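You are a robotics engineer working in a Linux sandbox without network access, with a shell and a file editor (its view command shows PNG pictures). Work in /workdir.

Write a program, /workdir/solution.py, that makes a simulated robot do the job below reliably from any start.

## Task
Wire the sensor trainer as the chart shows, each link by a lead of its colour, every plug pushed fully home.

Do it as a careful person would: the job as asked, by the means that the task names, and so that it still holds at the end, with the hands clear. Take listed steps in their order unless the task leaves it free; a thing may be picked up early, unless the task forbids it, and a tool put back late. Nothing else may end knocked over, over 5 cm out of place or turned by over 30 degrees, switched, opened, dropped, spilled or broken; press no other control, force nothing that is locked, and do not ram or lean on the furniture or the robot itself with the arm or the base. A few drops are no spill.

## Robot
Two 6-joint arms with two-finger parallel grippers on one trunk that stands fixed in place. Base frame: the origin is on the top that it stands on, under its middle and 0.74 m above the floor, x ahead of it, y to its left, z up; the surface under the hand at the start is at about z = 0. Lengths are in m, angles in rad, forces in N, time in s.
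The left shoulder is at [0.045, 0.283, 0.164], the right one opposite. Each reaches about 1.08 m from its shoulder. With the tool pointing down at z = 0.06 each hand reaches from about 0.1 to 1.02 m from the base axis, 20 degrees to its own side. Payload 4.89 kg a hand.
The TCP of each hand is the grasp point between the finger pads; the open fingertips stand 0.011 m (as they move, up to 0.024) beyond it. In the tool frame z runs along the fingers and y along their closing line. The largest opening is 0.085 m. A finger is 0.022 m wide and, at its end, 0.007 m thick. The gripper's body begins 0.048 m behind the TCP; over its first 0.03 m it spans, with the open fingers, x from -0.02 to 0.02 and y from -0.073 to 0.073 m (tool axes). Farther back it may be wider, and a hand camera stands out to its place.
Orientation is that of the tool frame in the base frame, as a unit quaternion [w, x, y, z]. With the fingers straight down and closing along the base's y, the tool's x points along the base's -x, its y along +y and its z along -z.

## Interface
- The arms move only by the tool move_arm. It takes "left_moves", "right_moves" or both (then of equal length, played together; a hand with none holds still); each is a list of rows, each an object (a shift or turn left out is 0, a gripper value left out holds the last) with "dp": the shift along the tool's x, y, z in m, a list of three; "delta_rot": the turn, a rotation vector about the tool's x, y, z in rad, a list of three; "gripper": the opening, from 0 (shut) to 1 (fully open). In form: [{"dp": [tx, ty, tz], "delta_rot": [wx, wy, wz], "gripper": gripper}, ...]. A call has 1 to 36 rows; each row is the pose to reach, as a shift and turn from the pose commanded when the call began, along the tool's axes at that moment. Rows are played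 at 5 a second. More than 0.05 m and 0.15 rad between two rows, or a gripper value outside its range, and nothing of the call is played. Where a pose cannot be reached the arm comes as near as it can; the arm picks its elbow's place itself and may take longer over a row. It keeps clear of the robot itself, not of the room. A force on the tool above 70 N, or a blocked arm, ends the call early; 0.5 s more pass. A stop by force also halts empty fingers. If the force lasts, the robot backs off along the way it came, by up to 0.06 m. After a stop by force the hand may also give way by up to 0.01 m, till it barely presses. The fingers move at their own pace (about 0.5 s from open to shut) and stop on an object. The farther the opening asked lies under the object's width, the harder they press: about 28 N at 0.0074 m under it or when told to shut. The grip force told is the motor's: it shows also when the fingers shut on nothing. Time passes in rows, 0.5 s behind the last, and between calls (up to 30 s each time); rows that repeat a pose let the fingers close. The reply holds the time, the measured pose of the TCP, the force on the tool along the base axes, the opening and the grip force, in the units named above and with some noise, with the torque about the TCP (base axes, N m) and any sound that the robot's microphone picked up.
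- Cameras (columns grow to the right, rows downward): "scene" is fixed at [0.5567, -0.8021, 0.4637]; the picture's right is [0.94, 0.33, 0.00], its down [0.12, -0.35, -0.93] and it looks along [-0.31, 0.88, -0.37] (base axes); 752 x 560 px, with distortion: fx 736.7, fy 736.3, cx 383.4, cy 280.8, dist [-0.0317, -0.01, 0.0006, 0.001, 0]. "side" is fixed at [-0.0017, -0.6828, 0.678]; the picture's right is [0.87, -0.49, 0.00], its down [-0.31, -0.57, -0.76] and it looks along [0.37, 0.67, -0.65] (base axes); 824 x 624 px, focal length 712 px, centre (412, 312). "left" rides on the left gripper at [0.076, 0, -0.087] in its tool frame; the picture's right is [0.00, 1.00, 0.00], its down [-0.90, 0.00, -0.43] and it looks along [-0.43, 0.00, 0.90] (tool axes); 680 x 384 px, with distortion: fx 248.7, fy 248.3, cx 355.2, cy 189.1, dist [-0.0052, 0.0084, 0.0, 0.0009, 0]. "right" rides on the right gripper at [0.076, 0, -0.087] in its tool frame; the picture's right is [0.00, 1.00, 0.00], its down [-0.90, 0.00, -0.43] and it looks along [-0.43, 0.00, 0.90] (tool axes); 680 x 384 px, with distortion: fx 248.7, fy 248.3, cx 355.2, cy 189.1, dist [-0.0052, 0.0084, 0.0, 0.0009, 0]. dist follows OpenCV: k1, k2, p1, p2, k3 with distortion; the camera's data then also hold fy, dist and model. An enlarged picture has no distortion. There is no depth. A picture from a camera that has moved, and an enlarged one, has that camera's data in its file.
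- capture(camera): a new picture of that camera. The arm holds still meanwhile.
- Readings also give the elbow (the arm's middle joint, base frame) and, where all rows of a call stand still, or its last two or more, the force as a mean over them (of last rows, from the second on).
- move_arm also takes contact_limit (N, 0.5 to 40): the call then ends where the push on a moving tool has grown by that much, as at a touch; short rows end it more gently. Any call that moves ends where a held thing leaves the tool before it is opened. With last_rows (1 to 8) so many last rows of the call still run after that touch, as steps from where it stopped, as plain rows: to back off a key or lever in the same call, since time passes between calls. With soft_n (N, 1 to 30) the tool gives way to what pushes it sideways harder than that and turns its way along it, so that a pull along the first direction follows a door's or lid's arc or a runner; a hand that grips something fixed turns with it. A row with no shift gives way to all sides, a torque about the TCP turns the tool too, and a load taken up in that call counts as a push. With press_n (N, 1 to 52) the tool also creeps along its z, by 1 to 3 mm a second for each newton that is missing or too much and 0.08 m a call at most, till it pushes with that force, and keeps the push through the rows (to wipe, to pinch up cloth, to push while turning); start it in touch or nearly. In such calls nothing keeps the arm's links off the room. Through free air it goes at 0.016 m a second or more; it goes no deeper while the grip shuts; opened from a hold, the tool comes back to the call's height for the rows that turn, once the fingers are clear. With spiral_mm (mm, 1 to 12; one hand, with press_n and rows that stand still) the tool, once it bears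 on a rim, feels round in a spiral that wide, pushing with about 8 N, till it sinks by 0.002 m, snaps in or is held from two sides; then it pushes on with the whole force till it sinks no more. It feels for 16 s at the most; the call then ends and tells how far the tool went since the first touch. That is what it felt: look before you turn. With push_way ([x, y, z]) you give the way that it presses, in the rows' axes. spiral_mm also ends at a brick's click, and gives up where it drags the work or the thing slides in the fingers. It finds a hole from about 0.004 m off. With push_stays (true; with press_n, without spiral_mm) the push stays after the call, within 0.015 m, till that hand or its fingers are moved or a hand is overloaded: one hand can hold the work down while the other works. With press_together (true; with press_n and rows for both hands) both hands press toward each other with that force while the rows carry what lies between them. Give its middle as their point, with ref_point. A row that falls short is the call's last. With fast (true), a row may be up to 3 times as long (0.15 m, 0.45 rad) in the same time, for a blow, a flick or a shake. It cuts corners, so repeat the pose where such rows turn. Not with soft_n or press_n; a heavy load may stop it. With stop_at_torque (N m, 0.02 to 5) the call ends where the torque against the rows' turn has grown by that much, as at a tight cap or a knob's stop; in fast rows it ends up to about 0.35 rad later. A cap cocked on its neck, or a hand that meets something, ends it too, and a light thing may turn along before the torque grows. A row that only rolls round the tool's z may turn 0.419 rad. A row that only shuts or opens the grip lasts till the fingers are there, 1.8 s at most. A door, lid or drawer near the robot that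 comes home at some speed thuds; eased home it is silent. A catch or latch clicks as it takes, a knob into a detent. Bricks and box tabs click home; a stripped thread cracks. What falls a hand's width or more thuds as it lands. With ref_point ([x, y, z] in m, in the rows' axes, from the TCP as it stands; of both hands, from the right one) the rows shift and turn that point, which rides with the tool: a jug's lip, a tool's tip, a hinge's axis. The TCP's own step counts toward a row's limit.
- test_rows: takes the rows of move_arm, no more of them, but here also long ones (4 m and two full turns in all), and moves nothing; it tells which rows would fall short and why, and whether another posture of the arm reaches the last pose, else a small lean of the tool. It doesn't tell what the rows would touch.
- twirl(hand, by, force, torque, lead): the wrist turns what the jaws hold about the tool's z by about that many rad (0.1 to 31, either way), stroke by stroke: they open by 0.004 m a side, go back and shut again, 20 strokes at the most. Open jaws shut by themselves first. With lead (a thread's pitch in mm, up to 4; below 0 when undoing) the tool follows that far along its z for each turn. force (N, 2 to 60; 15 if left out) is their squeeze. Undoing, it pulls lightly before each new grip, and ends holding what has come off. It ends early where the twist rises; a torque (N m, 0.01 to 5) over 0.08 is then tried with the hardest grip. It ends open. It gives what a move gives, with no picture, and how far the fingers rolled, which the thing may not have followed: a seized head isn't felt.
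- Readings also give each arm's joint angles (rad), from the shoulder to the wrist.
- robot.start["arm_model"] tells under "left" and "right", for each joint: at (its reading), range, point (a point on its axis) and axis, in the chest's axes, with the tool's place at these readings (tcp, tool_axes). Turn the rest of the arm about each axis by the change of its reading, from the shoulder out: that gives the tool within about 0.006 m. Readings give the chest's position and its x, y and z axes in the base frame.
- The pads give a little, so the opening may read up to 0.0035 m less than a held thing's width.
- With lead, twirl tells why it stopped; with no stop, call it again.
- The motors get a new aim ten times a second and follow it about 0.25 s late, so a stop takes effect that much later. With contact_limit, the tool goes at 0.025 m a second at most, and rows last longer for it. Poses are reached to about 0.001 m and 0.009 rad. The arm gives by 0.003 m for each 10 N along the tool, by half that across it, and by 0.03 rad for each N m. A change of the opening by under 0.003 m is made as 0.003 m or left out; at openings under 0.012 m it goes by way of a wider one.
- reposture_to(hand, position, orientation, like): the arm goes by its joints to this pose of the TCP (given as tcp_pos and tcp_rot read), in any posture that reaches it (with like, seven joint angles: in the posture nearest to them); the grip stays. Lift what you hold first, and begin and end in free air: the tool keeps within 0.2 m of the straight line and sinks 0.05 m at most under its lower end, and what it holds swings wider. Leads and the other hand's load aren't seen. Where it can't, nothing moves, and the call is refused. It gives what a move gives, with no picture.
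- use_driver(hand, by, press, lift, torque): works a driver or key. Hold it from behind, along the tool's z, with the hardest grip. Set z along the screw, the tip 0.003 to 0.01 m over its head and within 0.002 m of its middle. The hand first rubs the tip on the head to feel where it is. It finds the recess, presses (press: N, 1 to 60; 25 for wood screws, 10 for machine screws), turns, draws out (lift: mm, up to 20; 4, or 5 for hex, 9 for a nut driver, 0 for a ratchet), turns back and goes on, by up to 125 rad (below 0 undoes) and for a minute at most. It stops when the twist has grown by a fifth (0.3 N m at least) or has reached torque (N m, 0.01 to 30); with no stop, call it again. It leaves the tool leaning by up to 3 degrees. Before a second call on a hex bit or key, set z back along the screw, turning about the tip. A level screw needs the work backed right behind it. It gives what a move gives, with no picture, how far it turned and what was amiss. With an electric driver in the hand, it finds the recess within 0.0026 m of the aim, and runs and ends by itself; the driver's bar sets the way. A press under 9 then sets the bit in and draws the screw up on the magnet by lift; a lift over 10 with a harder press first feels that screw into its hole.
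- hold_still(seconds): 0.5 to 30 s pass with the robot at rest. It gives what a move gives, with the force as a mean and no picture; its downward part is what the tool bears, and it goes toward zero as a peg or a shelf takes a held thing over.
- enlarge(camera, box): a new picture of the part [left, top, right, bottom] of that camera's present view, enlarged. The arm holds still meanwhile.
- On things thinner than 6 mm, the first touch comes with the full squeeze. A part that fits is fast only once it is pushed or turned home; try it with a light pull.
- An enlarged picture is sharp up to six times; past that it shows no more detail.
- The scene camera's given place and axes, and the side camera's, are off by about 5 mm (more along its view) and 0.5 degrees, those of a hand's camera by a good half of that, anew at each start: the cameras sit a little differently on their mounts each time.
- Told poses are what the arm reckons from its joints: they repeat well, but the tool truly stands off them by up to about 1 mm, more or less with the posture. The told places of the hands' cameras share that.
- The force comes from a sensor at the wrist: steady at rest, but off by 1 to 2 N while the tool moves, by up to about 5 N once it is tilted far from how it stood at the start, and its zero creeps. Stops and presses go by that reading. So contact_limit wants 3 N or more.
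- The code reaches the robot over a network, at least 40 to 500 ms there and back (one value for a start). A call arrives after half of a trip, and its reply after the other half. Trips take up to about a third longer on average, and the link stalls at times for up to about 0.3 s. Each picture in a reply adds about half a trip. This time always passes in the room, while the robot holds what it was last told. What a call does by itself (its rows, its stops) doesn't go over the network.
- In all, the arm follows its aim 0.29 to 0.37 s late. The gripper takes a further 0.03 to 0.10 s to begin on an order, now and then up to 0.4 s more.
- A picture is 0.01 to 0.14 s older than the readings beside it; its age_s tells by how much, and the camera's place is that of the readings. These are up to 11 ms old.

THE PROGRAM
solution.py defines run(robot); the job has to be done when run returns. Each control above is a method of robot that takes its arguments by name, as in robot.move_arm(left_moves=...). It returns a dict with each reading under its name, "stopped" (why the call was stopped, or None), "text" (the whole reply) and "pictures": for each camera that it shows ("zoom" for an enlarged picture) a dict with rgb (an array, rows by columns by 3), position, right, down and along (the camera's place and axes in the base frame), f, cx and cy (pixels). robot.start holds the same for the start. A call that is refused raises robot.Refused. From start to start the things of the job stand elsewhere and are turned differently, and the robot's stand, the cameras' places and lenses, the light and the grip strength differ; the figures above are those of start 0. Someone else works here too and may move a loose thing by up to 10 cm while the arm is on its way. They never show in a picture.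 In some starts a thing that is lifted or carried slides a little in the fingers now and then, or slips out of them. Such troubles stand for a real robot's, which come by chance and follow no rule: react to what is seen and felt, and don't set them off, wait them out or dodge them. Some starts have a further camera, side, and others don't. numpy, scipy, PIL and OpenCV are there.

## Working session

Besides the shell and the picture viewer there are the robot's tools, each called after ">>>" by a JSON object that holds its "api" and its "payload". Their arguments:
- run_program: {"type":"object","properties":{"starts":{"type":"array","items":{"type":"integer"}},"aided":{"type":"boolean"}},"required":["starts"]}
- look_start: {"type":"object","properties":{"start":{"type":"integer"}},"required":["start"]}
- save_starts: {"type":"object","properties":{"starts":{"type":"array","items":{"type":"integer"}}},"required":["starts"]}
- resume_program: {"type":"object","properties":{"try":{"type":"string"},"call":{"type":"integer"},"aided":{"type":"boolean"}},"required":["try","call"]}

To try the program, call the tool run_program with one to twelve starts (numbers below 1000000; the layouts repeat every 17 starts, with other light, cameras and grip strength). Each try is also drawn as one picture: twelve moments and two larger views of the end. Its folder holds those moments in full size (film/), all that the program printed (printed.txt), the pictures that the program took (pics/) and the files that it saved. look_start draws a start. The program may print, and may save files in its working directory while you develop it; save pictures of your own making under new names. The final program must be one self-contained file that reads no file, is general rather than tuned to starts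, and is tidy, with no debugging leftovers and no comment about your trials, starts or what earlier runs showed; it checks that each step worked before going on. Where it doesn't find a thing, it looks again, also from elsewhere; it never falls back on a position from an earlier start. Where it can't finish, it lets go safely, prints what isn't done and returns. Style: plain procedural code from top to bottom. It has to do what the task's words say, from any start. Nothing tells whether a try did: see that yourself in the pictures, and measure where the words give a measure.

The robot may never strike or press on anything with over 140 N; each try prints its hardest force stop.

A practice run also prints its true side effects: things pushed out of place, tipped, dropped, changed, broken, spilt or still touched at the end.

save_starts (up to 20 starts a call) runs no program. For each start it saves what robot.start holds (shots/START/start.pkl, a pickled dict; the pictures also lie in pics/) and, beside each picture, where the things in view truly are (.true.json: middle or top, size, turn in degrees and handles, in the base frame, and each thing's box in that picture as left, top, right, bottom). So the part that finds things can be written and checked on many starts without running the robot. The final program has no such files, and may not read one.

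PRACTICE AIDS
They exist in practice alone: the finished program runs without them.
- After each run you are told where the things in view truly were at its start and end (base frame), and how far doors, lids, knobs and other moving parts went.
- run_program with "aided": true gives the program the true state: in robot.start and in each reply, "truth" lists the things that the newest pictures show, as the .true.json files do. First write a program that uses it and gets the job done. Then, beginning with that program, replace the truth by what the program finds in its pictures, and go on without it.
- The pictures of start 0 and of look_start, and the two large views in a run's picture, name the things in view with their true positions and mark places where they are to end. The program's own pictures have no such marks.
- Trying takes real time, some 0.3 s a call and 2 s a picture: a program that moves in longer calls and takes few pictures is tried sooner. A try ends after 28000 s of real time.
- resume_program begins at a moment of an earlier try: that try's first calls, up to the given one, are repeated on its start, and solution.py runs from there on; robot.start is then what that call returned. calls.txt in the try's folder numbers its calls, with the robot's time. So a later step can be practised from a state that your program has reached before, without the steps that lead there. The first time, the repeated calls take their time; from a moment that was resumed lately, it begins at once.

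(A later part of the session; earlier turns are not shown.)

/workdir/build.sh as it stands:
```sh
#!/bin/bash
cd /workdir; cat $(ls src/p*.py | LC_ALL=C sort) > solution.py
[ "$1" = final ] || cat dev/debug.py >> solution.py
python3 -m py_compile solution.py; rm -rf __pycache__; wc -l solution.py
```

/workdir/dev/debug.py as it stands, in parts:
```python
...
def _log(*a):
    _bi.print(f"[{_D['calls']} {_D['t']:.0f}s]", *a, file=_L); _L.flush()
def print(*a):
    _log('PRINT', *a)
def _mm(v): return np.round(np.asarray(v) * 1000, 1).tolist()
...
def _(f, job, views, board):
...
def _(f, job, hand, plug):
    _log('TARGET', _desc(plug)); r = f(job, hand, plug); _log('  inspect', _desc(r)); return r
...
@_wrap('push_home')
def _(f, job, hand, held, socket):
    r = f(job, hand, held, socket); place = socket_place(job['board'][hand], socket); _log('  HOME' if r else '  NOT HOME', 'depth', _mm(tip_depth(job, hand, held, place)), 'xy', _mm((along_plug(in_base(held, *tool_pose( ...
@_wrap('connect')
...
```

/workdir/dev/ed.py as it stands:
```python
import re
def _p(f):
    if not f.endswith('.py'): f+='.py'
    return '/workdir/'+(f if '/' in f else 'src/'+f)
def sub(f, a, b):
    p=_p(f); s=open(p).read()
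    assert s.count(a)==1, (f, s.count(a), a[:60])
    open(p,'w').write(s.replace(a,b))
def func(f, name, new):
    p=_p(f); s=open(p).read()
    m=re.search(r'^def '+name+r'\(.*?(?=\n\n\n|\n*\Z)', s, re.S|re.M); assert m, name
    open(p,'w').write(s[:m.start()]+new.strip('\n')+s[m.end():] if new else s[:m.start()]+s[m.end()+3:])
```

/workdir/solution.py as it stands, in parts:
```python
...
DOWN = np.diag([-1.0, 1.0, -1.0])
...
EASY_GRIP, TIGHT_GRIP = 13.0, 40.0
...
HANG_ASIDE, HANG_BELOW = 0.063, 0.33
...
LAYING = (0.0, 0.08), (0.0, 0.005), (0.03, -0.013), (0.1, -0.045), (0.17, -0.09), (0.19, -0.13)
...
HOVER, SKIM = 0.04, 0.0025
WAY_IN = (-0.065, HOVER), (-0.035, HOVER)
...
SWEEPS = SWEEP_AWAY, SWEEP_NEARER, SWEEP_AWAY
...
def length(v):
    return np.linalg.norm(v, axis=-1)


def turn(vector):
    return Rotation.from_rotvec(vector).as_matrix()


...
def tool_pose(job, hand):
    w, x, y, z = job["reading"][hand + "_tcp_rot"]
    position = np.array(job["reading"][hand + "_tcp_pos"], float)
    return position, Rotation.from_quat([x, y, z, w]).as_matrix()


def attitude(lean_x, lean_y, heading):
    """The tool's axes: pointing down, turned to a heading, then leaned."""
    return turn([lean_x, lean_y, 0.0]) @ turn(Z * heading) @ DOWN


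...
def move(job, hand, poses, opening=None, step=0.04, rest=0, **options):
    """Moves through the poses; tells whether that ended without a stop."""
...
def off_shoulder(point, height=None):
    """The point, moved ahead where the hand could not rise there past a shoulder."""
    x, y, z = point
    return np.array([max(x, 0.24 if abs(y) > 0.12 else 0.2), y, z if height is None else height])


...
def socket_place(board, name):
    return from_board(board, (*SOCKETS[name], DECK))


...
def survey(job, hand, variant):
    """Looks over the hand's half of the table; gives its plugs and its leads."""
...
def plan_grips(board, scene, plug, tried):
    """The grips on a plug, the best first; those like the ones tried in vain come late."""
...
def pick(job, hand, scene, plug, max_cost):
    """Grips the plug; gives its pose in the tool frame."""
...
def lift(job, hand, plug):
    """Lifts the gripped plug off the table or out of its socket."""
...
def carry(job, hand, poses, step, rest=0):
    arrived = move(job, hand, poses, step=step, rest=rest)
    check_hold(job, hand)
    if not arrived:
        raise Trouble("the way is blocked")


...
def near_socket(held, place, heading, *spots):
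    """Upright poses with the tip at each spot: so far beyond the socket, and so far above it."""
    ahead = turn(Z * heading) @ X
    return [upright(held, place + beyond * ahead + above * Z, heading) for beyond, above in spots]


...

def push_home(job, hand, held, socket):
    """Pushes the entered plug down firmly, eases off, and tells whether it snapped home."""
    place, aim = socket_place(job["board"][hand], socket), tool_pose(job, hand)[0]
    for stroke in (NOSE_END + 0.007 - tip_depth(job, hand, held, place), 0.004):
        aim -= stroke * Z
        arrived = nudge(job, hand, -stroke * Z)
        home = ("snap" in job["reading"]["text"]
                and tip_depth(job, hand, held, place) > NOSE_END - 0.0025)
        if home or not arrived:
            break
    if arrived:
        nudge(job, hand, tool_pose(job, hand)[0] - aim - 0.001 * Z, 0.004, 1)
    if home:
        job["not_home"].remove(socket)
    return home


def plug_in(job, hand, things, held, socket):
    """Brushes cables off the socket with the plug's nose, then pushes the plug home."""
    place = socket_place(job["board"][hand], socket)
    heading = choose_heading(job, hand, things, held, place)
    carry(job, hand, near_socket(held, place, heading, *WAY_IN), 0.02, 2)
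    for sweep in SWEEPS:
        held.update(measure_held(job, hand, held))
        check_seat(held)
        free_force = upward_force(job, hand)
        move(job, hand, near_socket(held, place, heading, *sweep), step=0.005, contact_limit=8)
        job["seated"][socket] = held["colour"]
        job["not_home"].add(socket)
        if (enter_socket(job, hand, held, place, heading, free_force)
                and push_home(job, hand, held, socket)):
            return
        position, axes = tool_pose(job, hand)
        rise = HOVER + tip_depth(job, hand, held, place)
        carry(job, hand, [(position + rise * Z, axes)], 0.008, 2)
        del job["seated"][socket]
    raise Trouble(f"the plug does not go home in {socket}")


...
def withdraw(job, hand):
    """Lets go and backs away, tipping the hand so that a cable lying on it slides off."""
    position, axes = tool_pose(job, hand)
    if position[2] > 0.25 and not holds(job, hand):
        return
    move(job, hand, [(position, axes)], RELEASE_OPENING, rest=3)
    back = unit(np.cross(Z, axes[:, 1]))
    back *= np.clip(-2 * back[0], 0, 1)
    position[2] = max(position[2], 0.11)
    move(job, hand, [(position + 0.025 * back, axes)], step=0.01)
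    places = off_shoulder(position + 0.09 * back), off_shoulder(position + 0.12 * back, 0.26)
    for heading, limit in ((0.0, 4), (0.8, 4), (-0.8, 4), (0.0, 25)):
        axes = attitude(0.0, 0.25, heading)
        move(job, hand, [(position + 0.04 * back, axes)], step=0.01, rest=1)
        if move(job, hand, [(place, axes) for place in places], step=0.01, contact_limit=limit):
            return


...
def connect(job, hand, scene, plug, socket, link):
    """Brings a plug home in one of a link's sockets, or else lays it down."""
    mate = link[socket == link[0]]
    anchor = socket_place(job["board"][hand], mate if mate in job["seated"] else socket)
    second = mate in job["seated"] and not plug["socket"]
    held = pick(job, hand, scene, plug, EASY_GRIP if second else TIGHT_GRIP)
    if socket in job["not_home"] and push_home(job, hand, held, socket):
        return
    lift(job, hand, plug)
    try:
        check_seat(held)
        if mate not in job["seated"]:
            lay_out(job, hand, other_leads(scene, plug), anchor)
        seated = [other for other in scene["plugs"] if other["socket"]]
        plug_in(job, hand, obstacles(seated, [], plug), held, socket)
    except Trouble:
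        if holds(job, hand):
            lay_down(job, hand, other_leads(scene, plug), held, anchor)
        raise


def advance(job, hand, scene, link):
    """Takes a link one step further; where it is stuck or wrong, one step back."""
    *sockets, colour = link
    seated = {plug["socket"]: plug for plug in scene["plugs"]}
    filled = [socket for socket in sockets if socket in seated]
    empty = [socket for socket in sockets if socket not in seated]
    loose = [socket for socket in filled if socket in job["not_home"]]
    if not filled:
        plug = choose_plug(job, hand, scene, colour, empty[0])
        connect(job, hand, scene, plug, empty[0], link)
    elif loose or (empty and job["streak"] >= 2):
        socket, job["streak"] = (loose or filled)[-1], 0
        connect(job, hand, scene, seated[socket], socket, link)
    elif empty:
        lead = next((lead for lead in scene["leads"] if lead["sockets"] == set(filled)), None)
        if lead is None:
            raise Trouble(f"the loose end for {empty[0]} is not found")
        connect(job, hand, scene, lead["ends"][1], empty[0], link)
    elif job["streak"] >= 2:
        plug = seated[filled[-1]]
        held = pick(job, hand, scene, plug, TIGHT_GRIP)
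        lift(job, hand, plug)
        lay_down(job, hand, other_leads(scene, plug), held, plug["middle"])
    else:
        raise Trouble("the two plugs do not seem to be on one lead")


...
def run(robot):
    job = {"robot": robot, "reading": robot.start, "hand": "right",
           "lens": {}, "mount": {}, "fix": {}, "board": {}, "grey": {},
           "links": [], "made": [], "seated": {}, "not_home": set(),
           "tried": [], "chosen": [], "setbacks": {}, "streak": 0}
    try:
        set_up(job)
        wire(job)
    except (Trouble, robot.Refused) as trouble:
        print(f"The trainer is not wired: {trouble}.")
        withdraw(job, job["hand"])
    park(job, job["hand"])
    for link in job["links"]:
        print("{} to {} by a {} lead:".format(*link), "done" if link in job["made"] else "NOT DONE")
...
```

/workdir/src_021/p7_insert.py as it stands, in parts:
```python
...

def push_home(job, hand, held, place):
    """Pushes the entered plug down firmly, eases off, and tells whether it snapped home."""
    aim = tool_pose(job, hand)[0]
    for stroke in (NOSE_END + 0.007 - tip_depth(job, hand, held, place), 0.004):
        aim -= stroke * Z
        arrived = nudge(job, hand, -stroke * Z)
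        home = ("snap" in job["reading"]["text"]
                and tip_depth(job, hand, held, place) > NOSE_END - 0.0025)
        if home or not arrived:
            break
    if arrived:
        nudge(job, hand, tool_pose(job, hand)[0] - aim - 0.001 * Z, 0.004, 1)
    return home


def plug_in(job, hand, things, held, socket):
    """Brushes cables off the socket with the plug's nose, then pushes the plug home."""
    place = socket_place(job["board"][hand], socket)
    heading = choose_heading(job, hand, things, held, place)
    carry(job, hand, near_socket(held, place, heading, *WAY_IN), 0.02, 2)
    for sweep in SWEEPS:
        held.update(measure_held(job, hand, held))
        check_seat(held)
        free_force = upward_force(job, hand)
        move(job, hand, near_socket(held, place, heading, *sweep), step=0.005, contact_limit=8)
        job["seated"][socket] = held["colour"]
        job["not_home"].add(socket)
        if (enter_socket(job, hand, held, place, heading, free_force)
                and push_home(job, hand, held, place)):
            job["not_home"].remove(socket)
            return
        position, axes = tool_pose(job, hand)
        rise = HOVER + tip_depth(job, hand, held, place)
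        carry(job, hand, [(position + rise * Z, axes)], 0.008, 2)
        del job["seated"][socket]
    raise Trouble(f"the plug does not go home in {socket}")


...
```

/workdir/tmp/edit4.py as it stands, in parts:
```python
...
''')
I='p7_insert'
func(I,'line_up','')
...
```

```bash
cd /workdir; grep -v "   plug " runs/024_start35/log.txt | cut -c1-220 | head -50
```

```text
[4 2621s]    >> stopped in row 4 (right hand): the force on the tool changed by as much as was asked [387.8, 150.0, 111.0]
[6 2626s]    >> stopped in row 5 (right hand): the force on the tool changed by as much as was asked [378.9, 158.8, 108.9]
[8 2632s]    >> stopped in row 5 (right hand): the force on the tool changed by as much as was asked [379.5, 158.5, 109.0]
[22 2659s] SURVEY 1 right
[22 2659s]   leads [(0, 1, 15.4, 310), (4, 5, 10.4, 315), (2, 3, 10.3, 310), (10, 11, 8.5, 310), (8, 9, 8.5, 320), (6, 7, 23.5, 285)]
[48 2696s] HEIGHTS {'SUPPLY': 0.0, '24 V': -0.3, 'BUZZER': -0.2, 'OUT 2': -0.2, 'LAMP': -0.2, 'OUT 1': 0.0, 'METAL': 0.0, 'IN 1': 0.6, 'LIMIT': 1.0, 'IN 2': 0.0, 'LIGHT': 2.3, 'IN 3': -0.1}
[65 2733s] SURVEY 2 left
[65 2733s]   leads [(0, 1, 14.1, 305), (4, 5, 8.9, 310), (2, 3, 8.3, 310), (10, 11, 10.1, 330), (8, 9, 8.2, 315), (6, 7, 23.8, 285)]
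[91 2769s] HEIGHTS {'SUPPLY': 0.2, '24 V': -0.3, 'BUZZER': 0.0, 'OUT 2': -0.1, 'LAMP': 0.0, 'OUT 1': 0.0, 'METAL': -0.1, 'IN 1': 0.6, 'LIMIT': 1.0, 'IN 2': 0.1, 'LIGHT': 2.1, 'IN 3': 0.0}
[91 2769s] CONNECT LIMIT REPLUG
[91 2769s]    grips [379.6, 157.1, 60.5] [([0.8, 0.0, 0.027, 0.0], 0.0)] 0.5s
[95 2783s]   picked tip [18.6, 0.0, 39.8] w 0.0149 29.0
[96 2785s]    nudge -7.0 went [-0.4, 0.1, -1.2] dF [-1.0, -0.5, 16.2] T [-0.05, -0.44, -0.05]
[97 2787s]    nudge -4.0 went [0.3, -0.2, -0.6] dF [1.2, 0.0, 9.1] T [-0.04, -0.63, -0.04]
[98 2789s]   NOT HOME depth 12.5 xy [0.8, -0.5] F [-1.4, 0.2, 5.4]
[99 2791s]    >> heard: pop [364.1, 156.2, 129.4]
[100 2791s]   heading -0.0
[102 2794s]   held slip [-0.0, -1.4, 0.0] -0.2 slant 0.79 yellow LIMIT [345, 158, 106] hd -166 tilt 0 lk [-0.62, -0.27, 0.72] TRUE err [1.6, -0.3, 0.4] hd -8 tilt 1
[105 2804s]    nudge -7.0 went [-0.2, -0.1, -5.2] dF [-0.2, -3.3, 4.5] T [-0.16, -0.39, -0.08]
[106 2807s]    >> heard: snap [364.3, 157.0, 70.4]
[106 2807s]    nudge -15.4 went [-0.6, -0.1, -8.9] dF [-0.4, 4.5, 18.5] T [-0.01, -0.52, -0.06]
[107 2808s]   HOME depth 11.3 xy [0.7, -0.4] F [-1.3, 0.4, 8.9]
[123 2840s] SURVEY 3 left
[123 2840s]   leads [(0, 1, 13.8, 305), (4, 5, 9.5, 310), (2, 3, 8.3, 310), (9, 10, 59.4, 300), (8, 11, 8.8, 310), (6, 7, 17.9, 300)]
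[149 2874s] HEIGHTS {'SUPPLY': 0.2, '24 V': -0.2, 'BUZZER': 0.0, 'OUT 2': -0.1, 'LAMP': 0.0, 'OUT 1': 0.0, 'METAL': -0.1, 'IN 1': 0.7, 'IN 2': 0.1, 'LIGHT': 2.1, 'IN 3': 0.0, 'LIMIT': -0.2}
[149 2874s] CONNECT LIGHT REPLUG
[149 2874s]    grips [379.6, 215.1, 60.5] [([0.8, 0.0, 0.027, 0.0], 0.0)] 0.3s
[150 2874s]    unreachable left hand would fall short: row 7, 8, 9, 10, 11, 12, 13 (row 7: the arm would meet the robot's body; short by 0.008 m and 0.0 rad; no clear posture reaches the last pose from here; it does with
[151 2874s]    unreachable left hand would fall short: row 6, 7, 8, 9, 10, 11, 12, 13 (row 6: the arm would meet the robot's body; short by 0.011 m and 0.0 rad; no clear posture reaches the last pose from here; it does w
[152 2874s]    unreachable left hand would fall short: row 8, 9, 10, 11, 12 (row 8: the arm would meet the robot's body; short by 0.008 m and 0.0 rad; another posture of the arm reaches the last pose)
[153 2874s]    unreachable left hand would fall short: row 7, 8, 9, 10, 11, 12, 13 (row 7: the arm would meet the robot's body; short by 0.034 m and 0.0 rad; no clear posture reaches the last pose from here; it does with
[154 2874s]    unreachable left hand would fall short: row 6, 7, 8, 9, 10, 11, 12, 13 (row 6: the arm would meet the robot's body; short by 0.013 m and 0.0 rad; another posture of the arm reaches the last pose)
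[158 2890s]   picked tip [18.7, 0.0, 40.3] w 0.0149 28.7
[159 2892s]    nudge -7.0 went [-0.7, 0.1, -2.3] dF [-1.2, 1.8, 14.1] T [0.12, -0.4, -0.03]
[160 2894s]    nudge -4.0 went [-0.3, 0.1, -0.3] dF [-0.1, 0.1, 12.6] T [0.16, -0.49, -0.03]
[161 2896s]   NOT HOME depth 13.3 xy [-0.2, -0.1] F [2.6, 1.6, 4.2]
[162 2898s]    >> heard: pop [364.3, 209.4, 129.0]
[163 2898s]    unreachable left hand would fall short: row 2, 3, 4, 5, 6, 7, 8, 9 (row 2: the arm would meet the robot's body; short by 0.007 m and 0.035 rad; no clear posture reaches the last pose from here; it does wit
[164 2898s]    unreachable left hand would fall short: row 2, 3, 4, 5, 6, 7, 8, 9, 10 (row 2: the arm would meet the robot's body; short by 0.005 m and 0.035 rad; another posture of the arm reaches the last pose)
[165 2898s]    unreachable left hand would fall short: row 2, 5, 6 (row 2: the arm would meet the robot's body; short by 0.005 m and 0.017 rad; another posture of the arm reaches the last pose)
[166 2898s]    unreachable left hand would fall short: row 2, 3, 4, 5, 6, 7, 8, 9, 10, 11 (row 2: the arm would meet the robot's body; short by 0.003 m and 0.035 rad; another posture of the arm reaches the last pose)
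[167 2898s]   heading 0.3
[169 2902s]   held slip [-0.2, -2.3, -0.1] -1.1 slant 0.78 yellow LIGHT [346, 205, 107] hd -172 tilt 1 lk [-0.67, -0.13, 0.8] TRUE err [1.0, -0.3, 0.3] hd 8 tilt 0
[172 2912s]    nudge -7.0 went [0.5, -0.3, -4.9] dF [0.7, 0.5, 5.0] T [0.01, -0.34, -0.08]
[173 2915s]    >> heard: snap [363.8, 210.4, 70.2]
[173 2915s]    nudge -15.3 went [-0.5, 0.2, -8.7] dF [-1.9, 0.3, 21.8] T [0.15, -0.52, -0.06]
[174 2916s]   HOME depth 11.1 xy [0.2, -0.1] F [-0.4, -2.4, 7.4]
[190 2948s] SURVEY 4 left
[190 2948s]   leads [(0, 1, 14.8, 300), (4, 5, 9.6, 310), (2, 3, 8.6, 310), (9, 11, 9.8, 330), (8, 10, 16.9, 295), (6, 7, 36.3, 310)]
[216 2983s] HEIGHTS {'SUPPLY': 0.2, '24 V': -0.1, 'BUZZER': 0.0, 'OUT 2': -0.1, 'LAMP': 0.0, 'OUT 1': -0.2, 'METAL': 0.0, 'IN 1': 0.6, 'IN 2': 0.1, 'IN 3': 0.0, 'LIMIT': -0.2, 'LIGHT': -0.1}
```

```bash
cd /workdir && cat > /tmp/e.py <<'E'
import sys; sys.path.insert(0,'dev')
from ed import *
sub('p7_insert','''def push_home(job, hand, held, socket):
    """Pushes the entered plug down firmly, eases off, and tells whether it snapped home."""
    place, aim = socket_place(job["board"][hand], socket), tool_pose(job, hand)[0]
''','''def push_home(job, hand, held, place):
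    """Pushes the entered plug down firmly, eases off, and tells whether it snapped home."""
    aim = tool_pose(job, hand)[0]
''')
sub('p7_insert','''    if home:
        job["not_home"].remove(socket)
''','')
sub('p7_insert','''                and push_home(job, hand, held, socket)):
            return''','''                and push_home(job, hand, held, place)):
            job["not_home"].remove(socket)
            return''')
sub('dev/debug.py','''def _(f, job, hand, held, socket):
    r = f(job, hand, held, socket); place = socket_place(job['board'][hand], socket); ''','''def _(f, job, hand, held, place):
    r = f(job, hand, held, place); ''')
sub('p9_main','''    if socket in job["not_home"] and push_home(job, hand, held, socket):
        return
''','')
sub('p9_main','''def advance(job''','''def press_again(job, hand, scene, plug):
    """Pushes a plug that stands too high down again; the close look at the end checks it."""
    job["pressed"].add(plug["socket"])
    held = pick(job, hand, scene, plug, TIGHT_GRIP)
    push_home(job, hand, held, socket_place(job["board"][hand], plug["socket"]))
    job["not_home"].remove(plug["socket"])


def advance(job''')
sub('p9_main','''    elif loose or (empty''','''    elif loose and loose[-1] not in job["pressed"]:
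        press_again(job, hand, scene, seated[loose[-1]])
    elif loose or (empty''')
sub('p9_main','''"not_home": set(),''','''"not_home": set(), "pressed": set(),''')
sub('p7_insert','''    move(job, hand, [(position + 0.025 * back, axes)], step=0.01)
    places = off_shoulder(position + 0.09 * back), off_shoulder(position + 0.12 * back, 0.26)
''','''    position += 0.025 * back
    move(job, hand, [(position, axes)], step=0.01)
    back = -length(back) * X
    places = off_shoulder(position + 0.065 * back), off_shoulder(position + 0.095 * back, 0.26)
''')
sub('p7_insert','position + 0.04 * back','position + 0.015 * back')
E
python3 /tmp/e.py; cat > dev/x_lay.py <<'E'


def _b(job, colour, what=' plug'):
    if what == ' plug': job['robot'].capture(camera='side' if 'side' in job['robot'].start['pictures'] else 'scene')
    return [(np.round(np.array(t['centre']) * 1000).astype(int).tolist(), round(t.get('yaw', -90) + 90), t.get('tilt')) for t in _D['truth'] or []
            if colour + what in t['name'] and 'centre' in t]

def wire(job):
    hand = 'right'; board = job['board'][hand]
    scene = survey(job, hand, 0)
    blues = sorted((l for l in scene['leads'] if l['colour'] == 'blue'), key=lambda l: l['ends'][0]['middle'][1])
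    reds = [l for l in scene['leads'] if l['colour'] == 'red']
    for k, lead in enumerate(reds + blues[1:]):
        plug = min(lead['ends'], key=lambda p: plan_grips(board, scene, p, [])[0]['cost'])
        try:
            pick(job, hand, scene, plug, 40); lift(job, hand, plug)
            p = tool_pose(job, hand)[0]
            move(job, hand, [(off_shoulder(p, 0.41), DOWN), (np.array([0.24, 0.17, 0.41]), DOWN), (np.array([0.24, 0.17, 0.3]), DOWN), (np.array([0.26, 0.2, 0.09]), DOWN)], step=0.025)
            move(job, hand, [tool_pose(job, hand)], 0.06, rest=2)
            move(job, hand, [(np.array([0.28, 0.1, 0.3]), DOWN)], 0.06)
        except Trouble as t:
            print(t); withdraw(job, hand)
    scene = survey(job, hand, 0)
    lead = min([l for l in scene['leads'] if l['colour'] == 'blue'], key=lambda l: l['ends'][0]['middle'][1])
    end = int(job['robot'].start['pictures']['scene']['rgb'].sum()) // 2 % 2
    plug = sorted(lead['ends'], key=lambda p: p['middle'][1])[end]
    _log('END', end)
    held = pick(job, hand, scene, plug, 40); lift(job, hand, plug)
    place = socket_place(board, 'BUZZER')
    paths = [((0.03, -0.013), (0.1, -0.045), (0.17, -0.09), (0.19, -0.13)),
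             ((0.03, -0.016), (0.09, -0.06), (0.14, -0.11), (0.16, -0.16)),
             ((0.03, -0.02), (0.08, -0.07), (0.12, -0.13), (0.14, -0.18))]
    variants = list(itertools.product((0.9, 1.3, 1.7), (0, 1, 2), (0.0, -0.4, 0.3)))
    order = np.random.default_rng().permutation(len(variants))
    for n, k in enumerate(order):
        swing, path, heading = variants[k]; final = 0.4 * (n % 2)
        axes = attitude(0.0, 0.0, swing); ahead = turn(Z * heading) @ X
        tip = np.r_[place[:2], 0] - 0.21 * ahead
        foot = tip - HANG_ASIDE * turn(Z * swing) @ X
        position = tool_pose(job, hand)[0]
        carry(job, hand, [(off_shoulder(np.r_[min(position[0], place[0] - 0.1), position[1:]], 0.41), DOWN)], 0.025)
        carry(job, hand, [(off_shoulder(foot + along * ahead, HANG_BELOW + above), axes) for along, above in LAYING[:2] + paths[path]], 0.01)
        carry(job, hand, near_socket(held, place, final, *WAY_IN), 0.02, 2)
        move(job, hand, near_socket(held, place, final, *SWEEPS[0], (0.0, SKIM)), step=0.008)
        b = _b(job, 'blue')
        _log('TRIAL', repr((end, swing, path, final, heading, _mm(place), b, _b(job, 'blue', ' lead'))))
E
./build.sh final >/dev/null; cat dev/x_lay.py dev/debug.py >> solution.py; python3 -m py_compile solution.py; rm -rf __pycache__
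```

```text
(no output)
```

>>> {"api": "run_program", "payload": {"starts": [2,3,4,5,7,9,10,14], "aided": true}}

```text
start 2: the program ran to its end; ended at 756 s after 259 calls; force stops 0; side effects: none; picture: runs/025_start2/film.png
truly, at the start (base frame, m): yellow lead middle [0.377, 0.37, 0.003]; yellow plug middle [0.279, 0.374, 0.008], turned -77.0 degrees; yellow plug middle [0.291, 0.324, 0.008], turned -77.0 degrees; yellow lead middle [0.233, 0.103, 0.003]; yellow plug middle [0.157, 0.119, 0.008], turned -116.0 degrees; yellow plug middle [0.134, 0.073, 0.008], turned -116.0 degrees; yellow lead middle [0.352, 0.057, 0.003]; yellow plug middle [0.265, 0.077, 0.008], turned -65.0 degrees; yellow plug middle [0.286, 0.03, 0.008], turned -65.0 degrees; blue lead middle [0.336, -0.067, 0.003]; blue plug middle [0.256, -0.044, 0.008], turned -106.0 degrees; blue plug middle [0.242, -0.093, 0.008], turned -106.0 degrees; blue lead middle [0.377, -0.145, 0.031]; blue plug middle [0.29, -0.158, 0.008], turned -70.0 degrees; blue plug middle [0.307, -0.207, 0.008], turned -70.0 degrees; red lead middle [0.312, -0.237, 0.003]
truly, at the end (base frame, m): yellow lead middle [0.377, 0.37, 0.003]; yellow plug middle [0.279, 0.374, 0.008], turned -77.0 degrees; yellow plug middle [0.291, 0.324, 0.008], turned -77.0 degrees; yellow lead middle [0.233, 0.103, 0.003]; yellow plug middle [0.157, 0.119, 0.008], turned -116.0 degrees; yellow plug middle [0.134, 0.073, 0.008], turned -116.0 degrees; yellow lead middle [0.351, 0.057, 0.003]; yellow plug middle [0.265, 0.077, 0.008], turned -65.0 degrees; yellow plug middle [0.286, 0.03, 0.008], turned -65.0 degrees; blue lead middle [0.341, 0.276, 0.008]; blue plug middle [0.286, 0.215,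 0.009], turned -58.0 degrees; blue plug middle [0.318, 0.191, 0.008], turned -50.0 degrees; blue lead middle [0.382, -0.171, 0.028]; blue plug middle [0.447, -0.183, 0.05], turned -46.0 degrees; blue plug middle [0.266, -0.113, 0.008], turned -108.0 degrees; red lead middle [0.312, 0.216, 0.006]

start 3: the program ran to its end; ended at 735 s after 259 calls; force stops 0; side effects: none; picture: runs/025_start3/film.png
truly, at the start (base frame, m): yellow lead middle [0.38, 0.32, 0.003]; yellow plug middle [0.289, 0.356, 0.008], turned -96.0 degrees; yellow plug middle [0.283, 0.305, 0.008], turned -97.0 degrees; yellow lead middle [0.352, 0.193, 0.021]; yellow plug middle [0.259, 0.176, 0.007], turned -62.0 degrees; yellow plug middle [0.284, 0.13, 0.008], turned -62.0 degrees; yellow lead middle [0.294, 0.08, 0.003]; yellow plug middle [0.202, 0.114, 0.008], turned -95.0 degrees; yellow plug middle [0.198, 0.062, 0.008], turned -95.0 degrees; blue lead middle [0.302, -0.054, 0.003]; blue plug middle [0.208, -0.026, 0.008], turned -91.0 degrees; blue plug middle [0.206, -0.078, 0.008], turned -91.0 degrees; blue lead middle [0.359, -0.171, 0.004]; blue plug middle [0.289, -0.155, 0.008], turned -92.0 degrees; blue plug middle [0.288, -0.207, 0.008], turned -92.0 degrees; red lead middle [0.381, -0.281, 0.003]
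truly, at the end (base frame, m): yellow lead middle [0.38, 0.32, 0.003]; yellow plug middle [0.289, 0.356, 0.008], turned -96.0 degrees; yellow plug middle [0.283, 0.305, 0.008], turned -97.0 degrees; yellow lead middle [0.34, 0.208, 0.007]; yellow plug middle [0.256, 0.17, 0.008], turned -46.0 degrees; yellow plug middle [0.278, 0.132, 0.008], turned -50.0 degrees; yellow lead middle [0.294, 0.08, 0.003]; yellow plug middle [0.202, 0.114, 0.008], turned -95.0 degrees; yellow plug middle [0.198, 0.062, 0.008], turned -95.0 degrees; blue lead middle [0.338, 0.123, 0.012]; blue plug middle [0.302, 0.198, 0.008], turned -133.0 degrees; blue plug middle [0.265, 0.192, 0.014], turned -144.0 degrees; blue lead middle [0.41, -0.165, 0.047]; blue plug middle [0.293, -0.188, 0.011], turned -109.0 degrees; blue plug middle [0.415, -0.194, 0.057], turned -72.0 degrees; red lead middle [0.305, 0.252, 0.011]

start 4: the program ran to its end; ended at 803 s after 242 calls; force stops 0; side effects: none; picture: runs/025_start4/film.png
truly, at the start (base frame, m): yellow lead middle [0.247, 0.275, 0.003]; yellow plug middle [0.163, 0.324, 0.008], turned -105.0 degrees; yellow plug middle [0.15, 0.275, 0.008], turned -105.0 degrees; yellow lead middle [0.238, 0.15, 0.003]; yellow plug middle [0.14, 0.149, 0.008], turned -74.0 degrees; yellow plug middle [0.155, 0.099, 0.008], turned -74.0 degrees; yellow lead middle [0.368, 0.095, 0.006]; yellow plug middle [0.315, 0.121, 0.008], turned -96.0 degrees; yellow plug middle [0.309, 0.069, 0.008], turned -96.0 degrees; blue lead middle [0.261, -0.041, 0.003]; blue plug middle [0.19, -0.002, 0.008], turned -128.0 degrees; blue plug middle [0.158, -0.043, 0.008], turned -128.0 degrees; blue lead middle [0.362, -0.111, 0.003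]; blue plug middle [0.307, -0.074, 0.008], turned -107.0 degrees; blue plug middle [0.292, -0.123, 0.008], turned -107.0 degrees; red lead middle [0.404, -0.277, 0.003]
truly, at the end (base frame, m): yellow lead middle [0.248, 0.274, 0.003]; yellow plug middle [0.163, 0.324, 0.008], turned -105.0 degrees; yellow plug middle [0.15, 0.275, 0.008], turned -105.0 degrees; yellow lead middle [0.238, 0.15, 0.003]; yellow plug middle [0.14, 0.149, 0.008], turned -73.0 degrees; yellow plug middle [0.155, 0.099, 0.008], turned -74.0 degrees; yellow lead middle [0.368, 0.095, 0.006]; yellow plug middle [0.315, 0.121, 0.008], turned -96.0 degrees; yellow plug middle [0.309, 0.069, 0.008], turned -96.0 degrees; blue lead middle [0.334, 0.253, 0.008]; blue plug middle [0.307, 0.186, 0.008], turned -34.0 degrees; blue plug middle [0.271, 0.193, 0.014], turned -100.0 degrees; blue lead middle [0.252, -0.131, 0.003]; blue plug middle [0.33, -0.198, 0.008], turned -12.0 degrees; blue plug middle [0.299, -0.085, 0.008], turned 106.0 degrees; red lead middle [0.292, 0.192, 0.009]

start 5: the program ran to its end; ended at 595 s after 216 calls; force stops 0; side effects: none; picture: runs/025_start5/film.png
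truly, at the start (base frame, m): yellow lead middle [0.207, 0.105, 0.003]; yellow plug middle [0.131, 0.167, 0.008], turned -114.0 degrees; yellow plug middle [0.11, 0.119, 0.008], turned -114.0 degrees; yellow lead middle [0.236, 0.043, 0.004]; yellow plug middle [0.139, 0.067, 0.008], turned -90.0 degrees; yellow plug middle [0.144, 0.015, 0.008], turned -90.0 degrees; yellow lead middle [0.355, 0.054, 0.004]; yellow plug middle [0.297, 0.086, 0.008], turned -116.0 degrees; yellow plug middle [0.273, 0.042, 0.007], turned -117.0 degrees; blue lead middle [0.364, -0.073, 0.004]; blue plug middle [0.302, -0.035, 0.008], turned -92.0 degrees; blue plug middle [0.3, -0.087, 0.008], turned -92.0 degrees; blue lead middle [0.339, -0.165, 0.004]; blue plug middle [0.246, -0.146, 0.008], turned -75.0 degrees; blue plug middle [0.26, -0.195, 0.008], turned -75.0 degrees; red lead middle [0.273, -0.191, 0.003]
truly, at the end (base frame, m): yellow lead middle [0.207, 0.105, 0.003]; yellow plug middle [0.131, 0.167, 0.008], turned -114.0 degrees; yellow plug middle [0.11, 0.119, 0.008], turned -114.0 degrees; yellow lead middle [0.236, 0.043, 0.004]; yellow plug middle [0.139, 0.067, 0.008], turned -91.0 degrees; yellow plug middle [0.144, 0.015, 0.008], turned -90.0 degrees; yellow lead middle [0.355, 0.054, 0.004]; yellow plug middle [0.297, 0.086, 0.008], turned -116.0 degrees; yellow plug middle [0.273, 0.043, 0.008], turned -118.0 degrees; blue lead middle [0.279, 0.143, 0.011]; blue plug middle [0.212, 0.188, 0.008], turned -107.0 degrees; blue plug middle [0.258, 0.172, 0.011], turned -146.0 degrees; blue lead middle [0.412, -0.225, 0.047]; blue plug middle [0.265, -0.204, 0.008], turned 73.0 degrees; blue plug middle [0.471, -0.146, 0.052], turned -78.0 degrees; red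 lead middle [0.339, 0.181, 0.015]

start 7: the program ran to its end; ended at 778 s after 247 calls; force stops 0; side effects: none; picture: runs/025_start7/film.png
truly, at the start (base frame, m): yellow lead middle [0.336, 0.345, 0.003]; yellow plug middle [0.244, 0.313, 0.008], turned -55.0 degrees; yellow plug middle [0.273, 0.27, 0.008], turned -55.0 degrees; yellow lead middle [0.336, 0.159, 0.003]; yellow plug middle [0.259, 0.204, 0.008], turned -113.0 degrees; yellow plug middle [0.239, 0.157, 0.008], turned -113.0 degrees; yellow lead middle [0.366, 0.056, 0.004]; yellow plug middle [0.297, 0.076, 0.008], turned -68.0 degrees; yellow plug middle [0.316, 0.028, 0.008], turned -68.0 degrees; blue lead middle [0.331, -0.018, 0.007]; blue plug middle [0.233, -0.037, 0.008], turned -60.0 degrees; blue plug middle [0.259, -0.081, 0.008], turned -60.0 degrees; blue lead middle [0.268, -0.098, 0.003]; blue plug middle [0.169, -0.098, 0.008], turned -75.0 degrees; blue plug middle [0.183, -0.148, 0.008], turned -75.0 degrees; red lead middle [0.385, -0.268, 0.003]
truly, at the end (base frame, m): yellow lead middle [0.336, 0.345, 0.003]; yellow plug middle [0.244, 0.313, 0.008], turned -55.0 degrees; yellow plug middle [0.273, 0.27, 0.008], turned -55.0 degrees; yellow lead middle [0.335, 0.158, 0.003]; yellow plug middle [0.259, 0.205, 0.009], turned -116.0 degrees; yellow plug middle [0.234, 0.147, 0.008], turned -103.0 degrees; yellow lead middle [0.365, 0.055, 0.004]; yellow plug middle [0.296, 0.076, 0.008], turned -68.0 degrees; yellow plug middle [0.316, 0.028, 0.008], turned -68.0 degrees; blue lead middle [0.32, 0.223, 0.035]; blue plug middle [0.255, 0.17, 0.008], turned 102.0 degrees; blue plug middle [0.299, 0.144, 0.009], turned 164.0 degrees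; blue lead middle [0.358, -0.265, 0.009]; blue plug middle [0.295, -0.196, 0.008], turned 25.0 degrees; blue plug middle [0.342, -0.239, 0.009], turned 71.0 degrees; red lead middle [0.331, 0.218, 0.017]

start 9: the program ran to its end; ended at 848 s after 258 calls; force stops 0; side effects: none; picture: runs/025_start9/film.png
truly, at the start (base frame, m): yellow lead middle [0.322, 0.255, 0.003]; yellow plug middle [0.246, 0.317, 0.008], turned -114.0 degrees; yellow plug middle [0.225, 0.269, 0.008], turned -114.0 degrees; yellow lead middle [0.384, 0.184, 0.037]; yellow plug middle [0.31, 0.234, 0.008], turned -103.0 degrees; yellow plug middle [0.299, 0.184, 0.008], turned -103.0 degrees; yellow lead middle [0.325, 0.118, 0.003]; yellow plug middle [0.227, 0.121, 0.008], turned -76.0 degrees; yellow plug middle [0.239, 0.071, 0.008], turned -76.0 degrees; blue lead middle [0.333, -0.009, 0.008]; blue plug middle [0.235, 0.005, 0.008], turned -81.0 degrees; blue plug middle [0.243, -0.047, 0.008], turned -81.0 degrees; blue lead middle [0.266, -0.062, 0.003]; blue plug middle [0.167, -0.068, 0.008], turned -71.0 degrees; blue plug middle [0.184, -0.117, 0.008], turned -71.0 degrees; red lead middle [0.381, -0.31, 0.003]
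truly, at the end (base frame, m): yellow lead middle [0.322, 0.255, 0.003]; yellow plug middle [0.246, 0.317, 0.008], turned -114.0 degrees; yellow plug middle [0.225, 0.269, 0.008], turned -114.0 degrees; yellow lead middle [0.385, 0.184, 0.037]; yellow plug middle [0.309, 0.234, 0.008], turned -102.0 degrees; yellow plug middle [0.304, 0.188, 0.007], turned -111.0 degrees; yellow lead middle [0.325, 0.118, 0.003]; yellow plug middle [0.227, 0.121, 0.008], turned -77.0 degrees; yellow plug middle [0.239, 0.071, 0.008], turned -76.0 degrees; blue lead middle [0.304, 0.251, 0.04]; blue plug middle [0.257, 0.182, 0.01], turned 105.0 degrees; blue plug middle [0.289, 0.168, 0.014], turned 153.0 degrees; blue lead middle [0.361, -0.1, 0.025]; blue plug middle [0.374, -0.127, 0.017], turned -82.0 degrees; blue plug middle [0.274, -0.174, 0.008], turned 137.0 degrees; red lead middle [0.343, 0.192, 0.028]

start 10: the program ran to its end; ended at 518 s after 176 calls; force stops 0; side effects: none; picture: runs/025_start10/film.png
truly, at the start (base frame, m): yellow lead middle [0.251, 0.254, 0.003]; yellow plug middle [0.154, 0.268, 0.008], turned -83.0 degrees; yellow plug middle [0.16, 0.217, 0.008], turned -83.0 degrees; yellow lead middle [0.337, 0.173, 0.018]; yellow plug middle [0.254, 0.19, 0.007], turned -85.0 degrees; yellow plug middle [0.258, 0.141, 0.007], turned -85.0 degrees; yellow lead middle [0.306, 0.069, 0.003]; yellow plug middle [0.209, 0.059, 0.008], turned -68.0 degrees; yellow plug middle [0.228, 0.011, 0.008], turned -68.0 degrees; blue lead middle [0.279, -0.041, 0.003]; blue plug middle [0.181, -0.038, 0.008], turned -76.0 degrees; blue plug middle [0.193, -0.088, 0.008], turned -76.0 degrees; blue lead middle [0.321, -0.228, 0.003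]; blue plug middle [0.253, -0.157, 0.008], turned -121.0 degrees; blue plug middle [0.226, -0.202, 0.008], turned -121.0 degrees; red lead middle [0.241, -0.225, 0.01]
truly, at the end (base frame, m): yellow lead middle [0.251, 0.254, 0.003]; yellow plug middle [0.154, 0.268, 0.008], turned -83.0 degrees; yellow plug middle [0.16, 0.217, 0.008], turned -83.0 degrees; yellow lead middle [0.336, 0.17, 0.015]; yellow plug middle [0.251, 0.183, 0.008], turned -80.0 degrees; yellow plug middle [0.256, 0.133, 0.008], turned -85.0 degrees; yellow lead middle [0.306, 0.069, 0.003]; yellow plug middle [0.209, 0.059, 0.008], turned -68.0 degrees; yellow plug middle [0.228, 0.011, 0.008], turned -68.0 degrees; blue lead middle [0.38, 0.181, 0.04]; blue plug middle [0.298, 0.183, 0.012], turned -77.0 degrees; blue plug middle [0.298, 0.201, 0.016], turned -122.0 degrees; blue lead middle [0.363, -0.178, 0.033]; blue plug middle [0.425, -0.167, 0.049], turned -168.0 degrees; blue plug middle [0.266, -0.106, 0.008], turned -131.0 degrees; red lead middle [0.357, 0.243, 0.023]

start 14: the program ran to its end; ended at 836 s after 259 calls; force stops 0; side effects: none; picture: runs/025_start14/film.png
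truly, at the start (base frame, m): yellow lead middle [0.343, 0.256, 0.003]; yellow plug middle [0.252, 0.27, 0.008], turned -80.0 degrees; yellow plug middle [0.261, 0.219, 0.008], turned -80.0 degrees; yellow lead middle [0.318, 0.126, 0.003]; yellow plug middle [0.232, 0.174, 0.008], turned -104.0 degrees; yellow plug middle [0.22, 0.123, 0.008], turned -104.0 degrees; yellow lead middle [0.29, 0.041, 0.004]; yellow plug middle [0.199, 0.075, 0.008], turned -98.0 degrees; yellow plug middle [0.192, 0.024, 0.008], turned -98.0 degrees; blue lead middle [0.362, -0.047, 0.003]; blue plug middle [0.296, -0.012, 0.008], turned -85.0 degrees; blue plug middle [0.3, -0.063, 0.008], turned -85.0 degrees; blue lead middle [0.258, -0.111, 0.003]; blue plug middle [0.157, -0.125, 0.008], turned -57.0 degrees; blue plug middle [0.185, -0.168, 0.008], turned -57.0 degrees; red lead middle [0.344, -0.313, 0.003]
truly, at the end (base frame, m): yellow lead middle [0.343, 0.257, 0.003]; yellow plug middle [0.252, 0.27, 0.008], turned -80.0 degrees; yellow plug middle [0.261, 0.227, 0.008], turned -85.0 degrees; yellow lead middle [0.318, 0.126, 0.003]; yellow plug middle [0.232, 0.173, 0.007], turned -104.0 degrees; yellow plug middle [0.22, 0.123, 0.008], turned -104.0 degrees; yellow lead middle [0.29, 0.043, 0.004]; yellow plug middle [0.199, 0.075, 0.008], turned -98.0 degrees; yellow plug middle [0.192, 0.027, 0.008], turned -97.0 degrees; blue lead middle [0.314, 0.13, 0.012]; blue plug middle [0.302, 0.149, 0.008], turned -113.0 degrees; blue plug middle [0.255, 0.206, 0.011], turned -133.0 degrees; blue lead middle [0.382, -0.139, 0.033]; blue plug middle [0.422, -0.177, 0.05], turned -119.0 degrees; blue plug middle [0.255, -0.19, 0.008], turned 110.0 degrees; red lead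 middle [0.332, 0.189, 0.012]
```

```bash
cd /workdir; grep -h -E "END|>>|PRINT The" runs/025_*/log.txt | cut -c1-110 | head -20; cat > dev/trials.py <<'E'
import sys,glob,collections,numpy as np
T=collections.defaultdict(list)
for r in sorted(glob.glob('runs/'+sys.argv[1])):
    for l in open(r+'/log.txt'):
        if 'TRIAL' in l:
            end,swing,path,final,heading,place,b,m=eval(l.split('TRIAL')[1])
            b=[p for p in b if -10<p[0][2]<60 and p[0][1]<100]
            if len(b)==1: T[swing,path].append((end,final,heading,place[0]-b[0][0][0],b[0][0][1]-place[1],b[0][2],(b[0][1]+180)%360-180))
for v in sorted(T):
    a=np.array(T[v]); flat=a[:,5]>84
    dev=a[:,4]+187*np.sin(a[:,2])
    print(v,len(a),'dx',np.sort(a[:,3])[:3].round(),np.median(a[:,3]).round(),'lat',dev.mean().round(),dev.std().round(),'tilt min',a[:,5].min(),'yaw',np.sort(np.abs(a[flat,6]))[::-1][:7].astype(int))
a=np.array(sum(T.values(),[]))
for k in range(3):
    for u in np.unique(a[:,k]): s=a[a[:,k]==u]; print(k,u,len(s),np.percentile(s[:,3],[5,50]).round())
E
python3 dev/trials.py '025*'
```

```text
[57 131s]    >> right hand out of reach, approached as far as the arm can: row 30 (row 30: the arm would meet 
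[86 189s] END 1
[106 271s]    >> right hand out of reach, approached as far as the arm can: row 11 (row 11: the arm would meet
[107 272s]    >> right hand out of reach, approached as far as the arm can: row 1 (row 1: the arm would meet t
[118 313s]    >> right hand out of reach, approached as far as the arm can: row 11 (row 11: the arm would meet
[119 314s]    >> right hand out of reach, approached as far as the arm can: row 1 (row 1: the arm would meet t
[130 358s]    >> right hand out of reach, approached as far as the arm can: row 14 (row 14: the arm would meet
[131 359s]    >> right hand out of reach, approached as far as the arm can: row 1 (row 1: the arm would meet t
[142 399s]    >> right hand out of reach, approached as far as the arm can: row 9 (row 9: the arm would meet t
[143 400s]    >> right hand out of reach, approached as far as the arm can: row 1 (row 1: the arm would meet t
[154 442s]    >> right hand out of reach, approached as far as the arm can: row 9 (row 9: the arm would meet t
[155 443s]    >> right hand out of reach, approached as far as the arm can: row 1 (row 1: the arm would meet t
[166 487s]    >> right hand out of reach, approached as far as the arm can: row 13 (row 13: the arm would meet
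[167 488s]    >> right hand out of reach, approached as far as the arm can: row 1 (row 1: the arm would meet t
[173 510s]    >> stopped in row 10 (right hand): the held thing left the tool [403.1, -175.0, 86.6]
[175 514s] PRINT The trainer is not wired: the plug is not between the fingers.
[57 135s]    >> right hand out of reach, approached as far as the arm can: row 35 (row 35: the arm would meet 
[71 168s]    >> right hand out of reach, approached as far as the arm can: row 23 (row 23: the arm would meet 
[86 194s] END 1
[106 272s]    >> right hand out of reach, approached as far as the arm can: row 9 (row 9: the arm would meet t
(0.9, 0) 19 dx [ 66.  97. 107.] 139.0 lat -16.0 27.0 tilt min 71.0 yaw [177 174 160 153 143 141 124]
(0.9, 1) 19 dx [112. 116. 121.] 153.0 lat -16.0 26.0 tilt min 56.0 yaw [177 173 157 145 145 138 133]
(0.9, 2) 21 dx [110. 111. 126.] 149.0 lat -13.0 49.0 tilt min 71.0 yaw [180 145 142 139 135 132 128]
(1.3, 0) 23 dx [64. 80. 89.] 147.0 lat -15.0 32.0 tilt min 61.0 yaw [173 158 155 153 141  39  35]
(1.3, 1) 20 dx [ 87. 110. 118.] 156.0 lat -17.0 18.0 tilt min 65.0 yaw [160 147  56  43  28  28  15]
(1.3, 2) 20 dx [106. 120. 129.] 156.0 lat -17.0 26.0 tilt min 71.0 yaw [175 175 163 159 138  42  34]
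(1.7, 0) 23 dx [57. 67. 80.] 140.0 lat -22.0 28.0 tilt min 71.0 yaw [179 171 171 133 113  45  27]
(1.7, 1) 23 dx [ 83. 107. 111.] 162.0 lat -19.0 31.0 tilt min 71.0 yaw [172 165 155 154 142 111  44]
(1.7, 2) 20 dx [125. 140. 150.] 172.0 lat -13.0 27.0 tilt min 71.0 yaw [180 176 175 172 161 161 157]
0 0.0 71 [ 88. 136.]
0 1.0 117 [106. 158.]
1 0.0 97 [ 82. 151.]
1 0.4 91 [121. 152.]
2 -0.4 66 [ 83. 147.]
2 0.0 61 [101. 154.]
2 0.3 61 [118. 156.]
```

```bash
cd /workdir && python3 - <<'E'
import glob,re,collections
T=collections.defaultdict(list)
for r in sorted(glob.glob('runs/025*')):
    acc=[]
    for l in open(r+'/log.txt'):
        if 'END' in l: acc=[]
        m=re.search(r'row \d+: (.*?); short by (\S+) m and (\S+) rad.*\) (\[.*\])',l)
        if m: acc.append((m[1][-12:],float(m[2]),float(m[3])))
        if 'TRIAL' in l:
            end,swing,path,final,heading,place,b,m=eval(l.split('TRIAL')[1])
            if acc: T[heading,swing,round(place[1],-1)].append(max(acc,key=lambda a:a[1]))
            acc=[]
for k in sorted(T): print(k,len(T[k]),T[k][:2])
E
```

```text
(-0.4, 0.9, -180.0) 6 [("robot's body", 0.008, 0.105), ("robot's body", 0.006, 0.122)]
(-0.4, 0.9, -170.0) 2 [("robot's body", 0.009, 0.105), ("robot's body", 0.007, 0.14)]
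(-0.4, 0.9, -130.0) 1 [("robot's body", 0.007, 0.052)]
(-0.4, 0.9, -120.0) 3 [("robot's body", 0.007, 0.07), ("robot's body", 0.003, 0.087)]
(-0.4, 1.3, -180.0) 4 [("robot's body", 0.007, 0.052), ("robot's body", 0.008, 0.07)]
(-0.4, 1.3, -130.0) 1 [("robot's body", 0.008, 0.052)]
(-0.4, 1.7, -180.0) 6 [("robot's body", 0.007, 0.087), ("robot's body", 0.006, 0.087)]
(-0.4, 1.7, -170.0) 6 [("robot's body", 0.008, 0.105), ("robot's body", 0.007, 0.087)]
(-0.4, 1.7, -130.0) 2 [("robot's body", 0.007, 0.07), ("robot's body", 0.007, 0.07)]
(0.0, 0.9, -180.0) 2 [("robot's body", 0.008, 0.14), ("robot's body", 0.009, 0.105)]
(0.0, 0.9, -170.0) 2 [("robot's body", 0.006, 0.035), ("robot's body", 0.006, 0.035)]
(0.0, 0.9, -130.0) 1 [("robot's body", 0.006, 0.122)]
(0.0, 0.9, -120.0) 1 [("robot's body", 0.005, 0.105)]
(0.0, 1.3, -180.0) 6 [("robot's body", 0.008, 0.07), ("robot's body", 0.007, 0.052)]
(0.0, 1.3, -130.0) 1 [("robot's body", 0.007, 0.052)]
(0.0, 1.3, -120.0) 3 [("robot's body", 0.004, 0.122), ("robot's body", 0.005, 0.105)]
(0.0, 1.7, -180.0) 3 [("robot's body", 0.007, 0.105), ("robot's body", 0.007, 0.087)]
(0.0, 1.7, -170.0) 2 [("robot's body", 0.007, 0.087), ("robot's body", 0.008, 0.122)]
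(0.0, 1.7, -130.0) 2 [("robot's body", 0.006, 0.07), ("robot's body", 0.008, 0.087)]
(0.0, 1.7, -120.0) 2 [("robot's body", 0.007, 0.105), ("robot's body", 0.005, 0.122)]
(0.3, 0.9, -180.0) 6 [("robot's body", 0.01, 0.105), ("robot's body", 0.007, 0.052)]
(0.3, 0.9, -170.0) 1 [("robot's body", 0.008, 0.052)]
(0.3, 0.9, -130.0) 1 [("robot's body", 0.008, 0.14)]
(0.3, 0.9, -120.0) 1 [("robot's body", 0.007, 0.105)]
(0.3, 1.3, -180.0) 7 [("robot's body", 0.008, 0.07), ("robot's body", 0.006, 0.052)]
(0.3, 1.3, -170.0) 3 [("robot's body", 0.008, 0.07), ("robot's body", 0.007, 0.052)]
(0.3, 1.3, -130.0) 2 [("robot's body", 0.009, 0.122), ("robot's body", 0.008, 0.052)]
(0.3, 1.3, -120.0) 1 [("robot's body", 0.003, 0.052)]
(0.3, 1.7, -180.0) 4 [("robot's body", 0.008, 0.105), ("robot's body", 0.007, 0.087)]
(0.3, 1.7, -170.0) 6 [("robot's body", 0.007, 0.087), ("robot's body", 0.008, 0.087)]
(0.3, 1.7, -130.0) 1 [("robot's body", 0.008, 0.087)]
(0.3, 1.7, -120.0) 2 [("robot's body", 0.007, 0.14), ("robot's body", 0.008, 0.105)]
```

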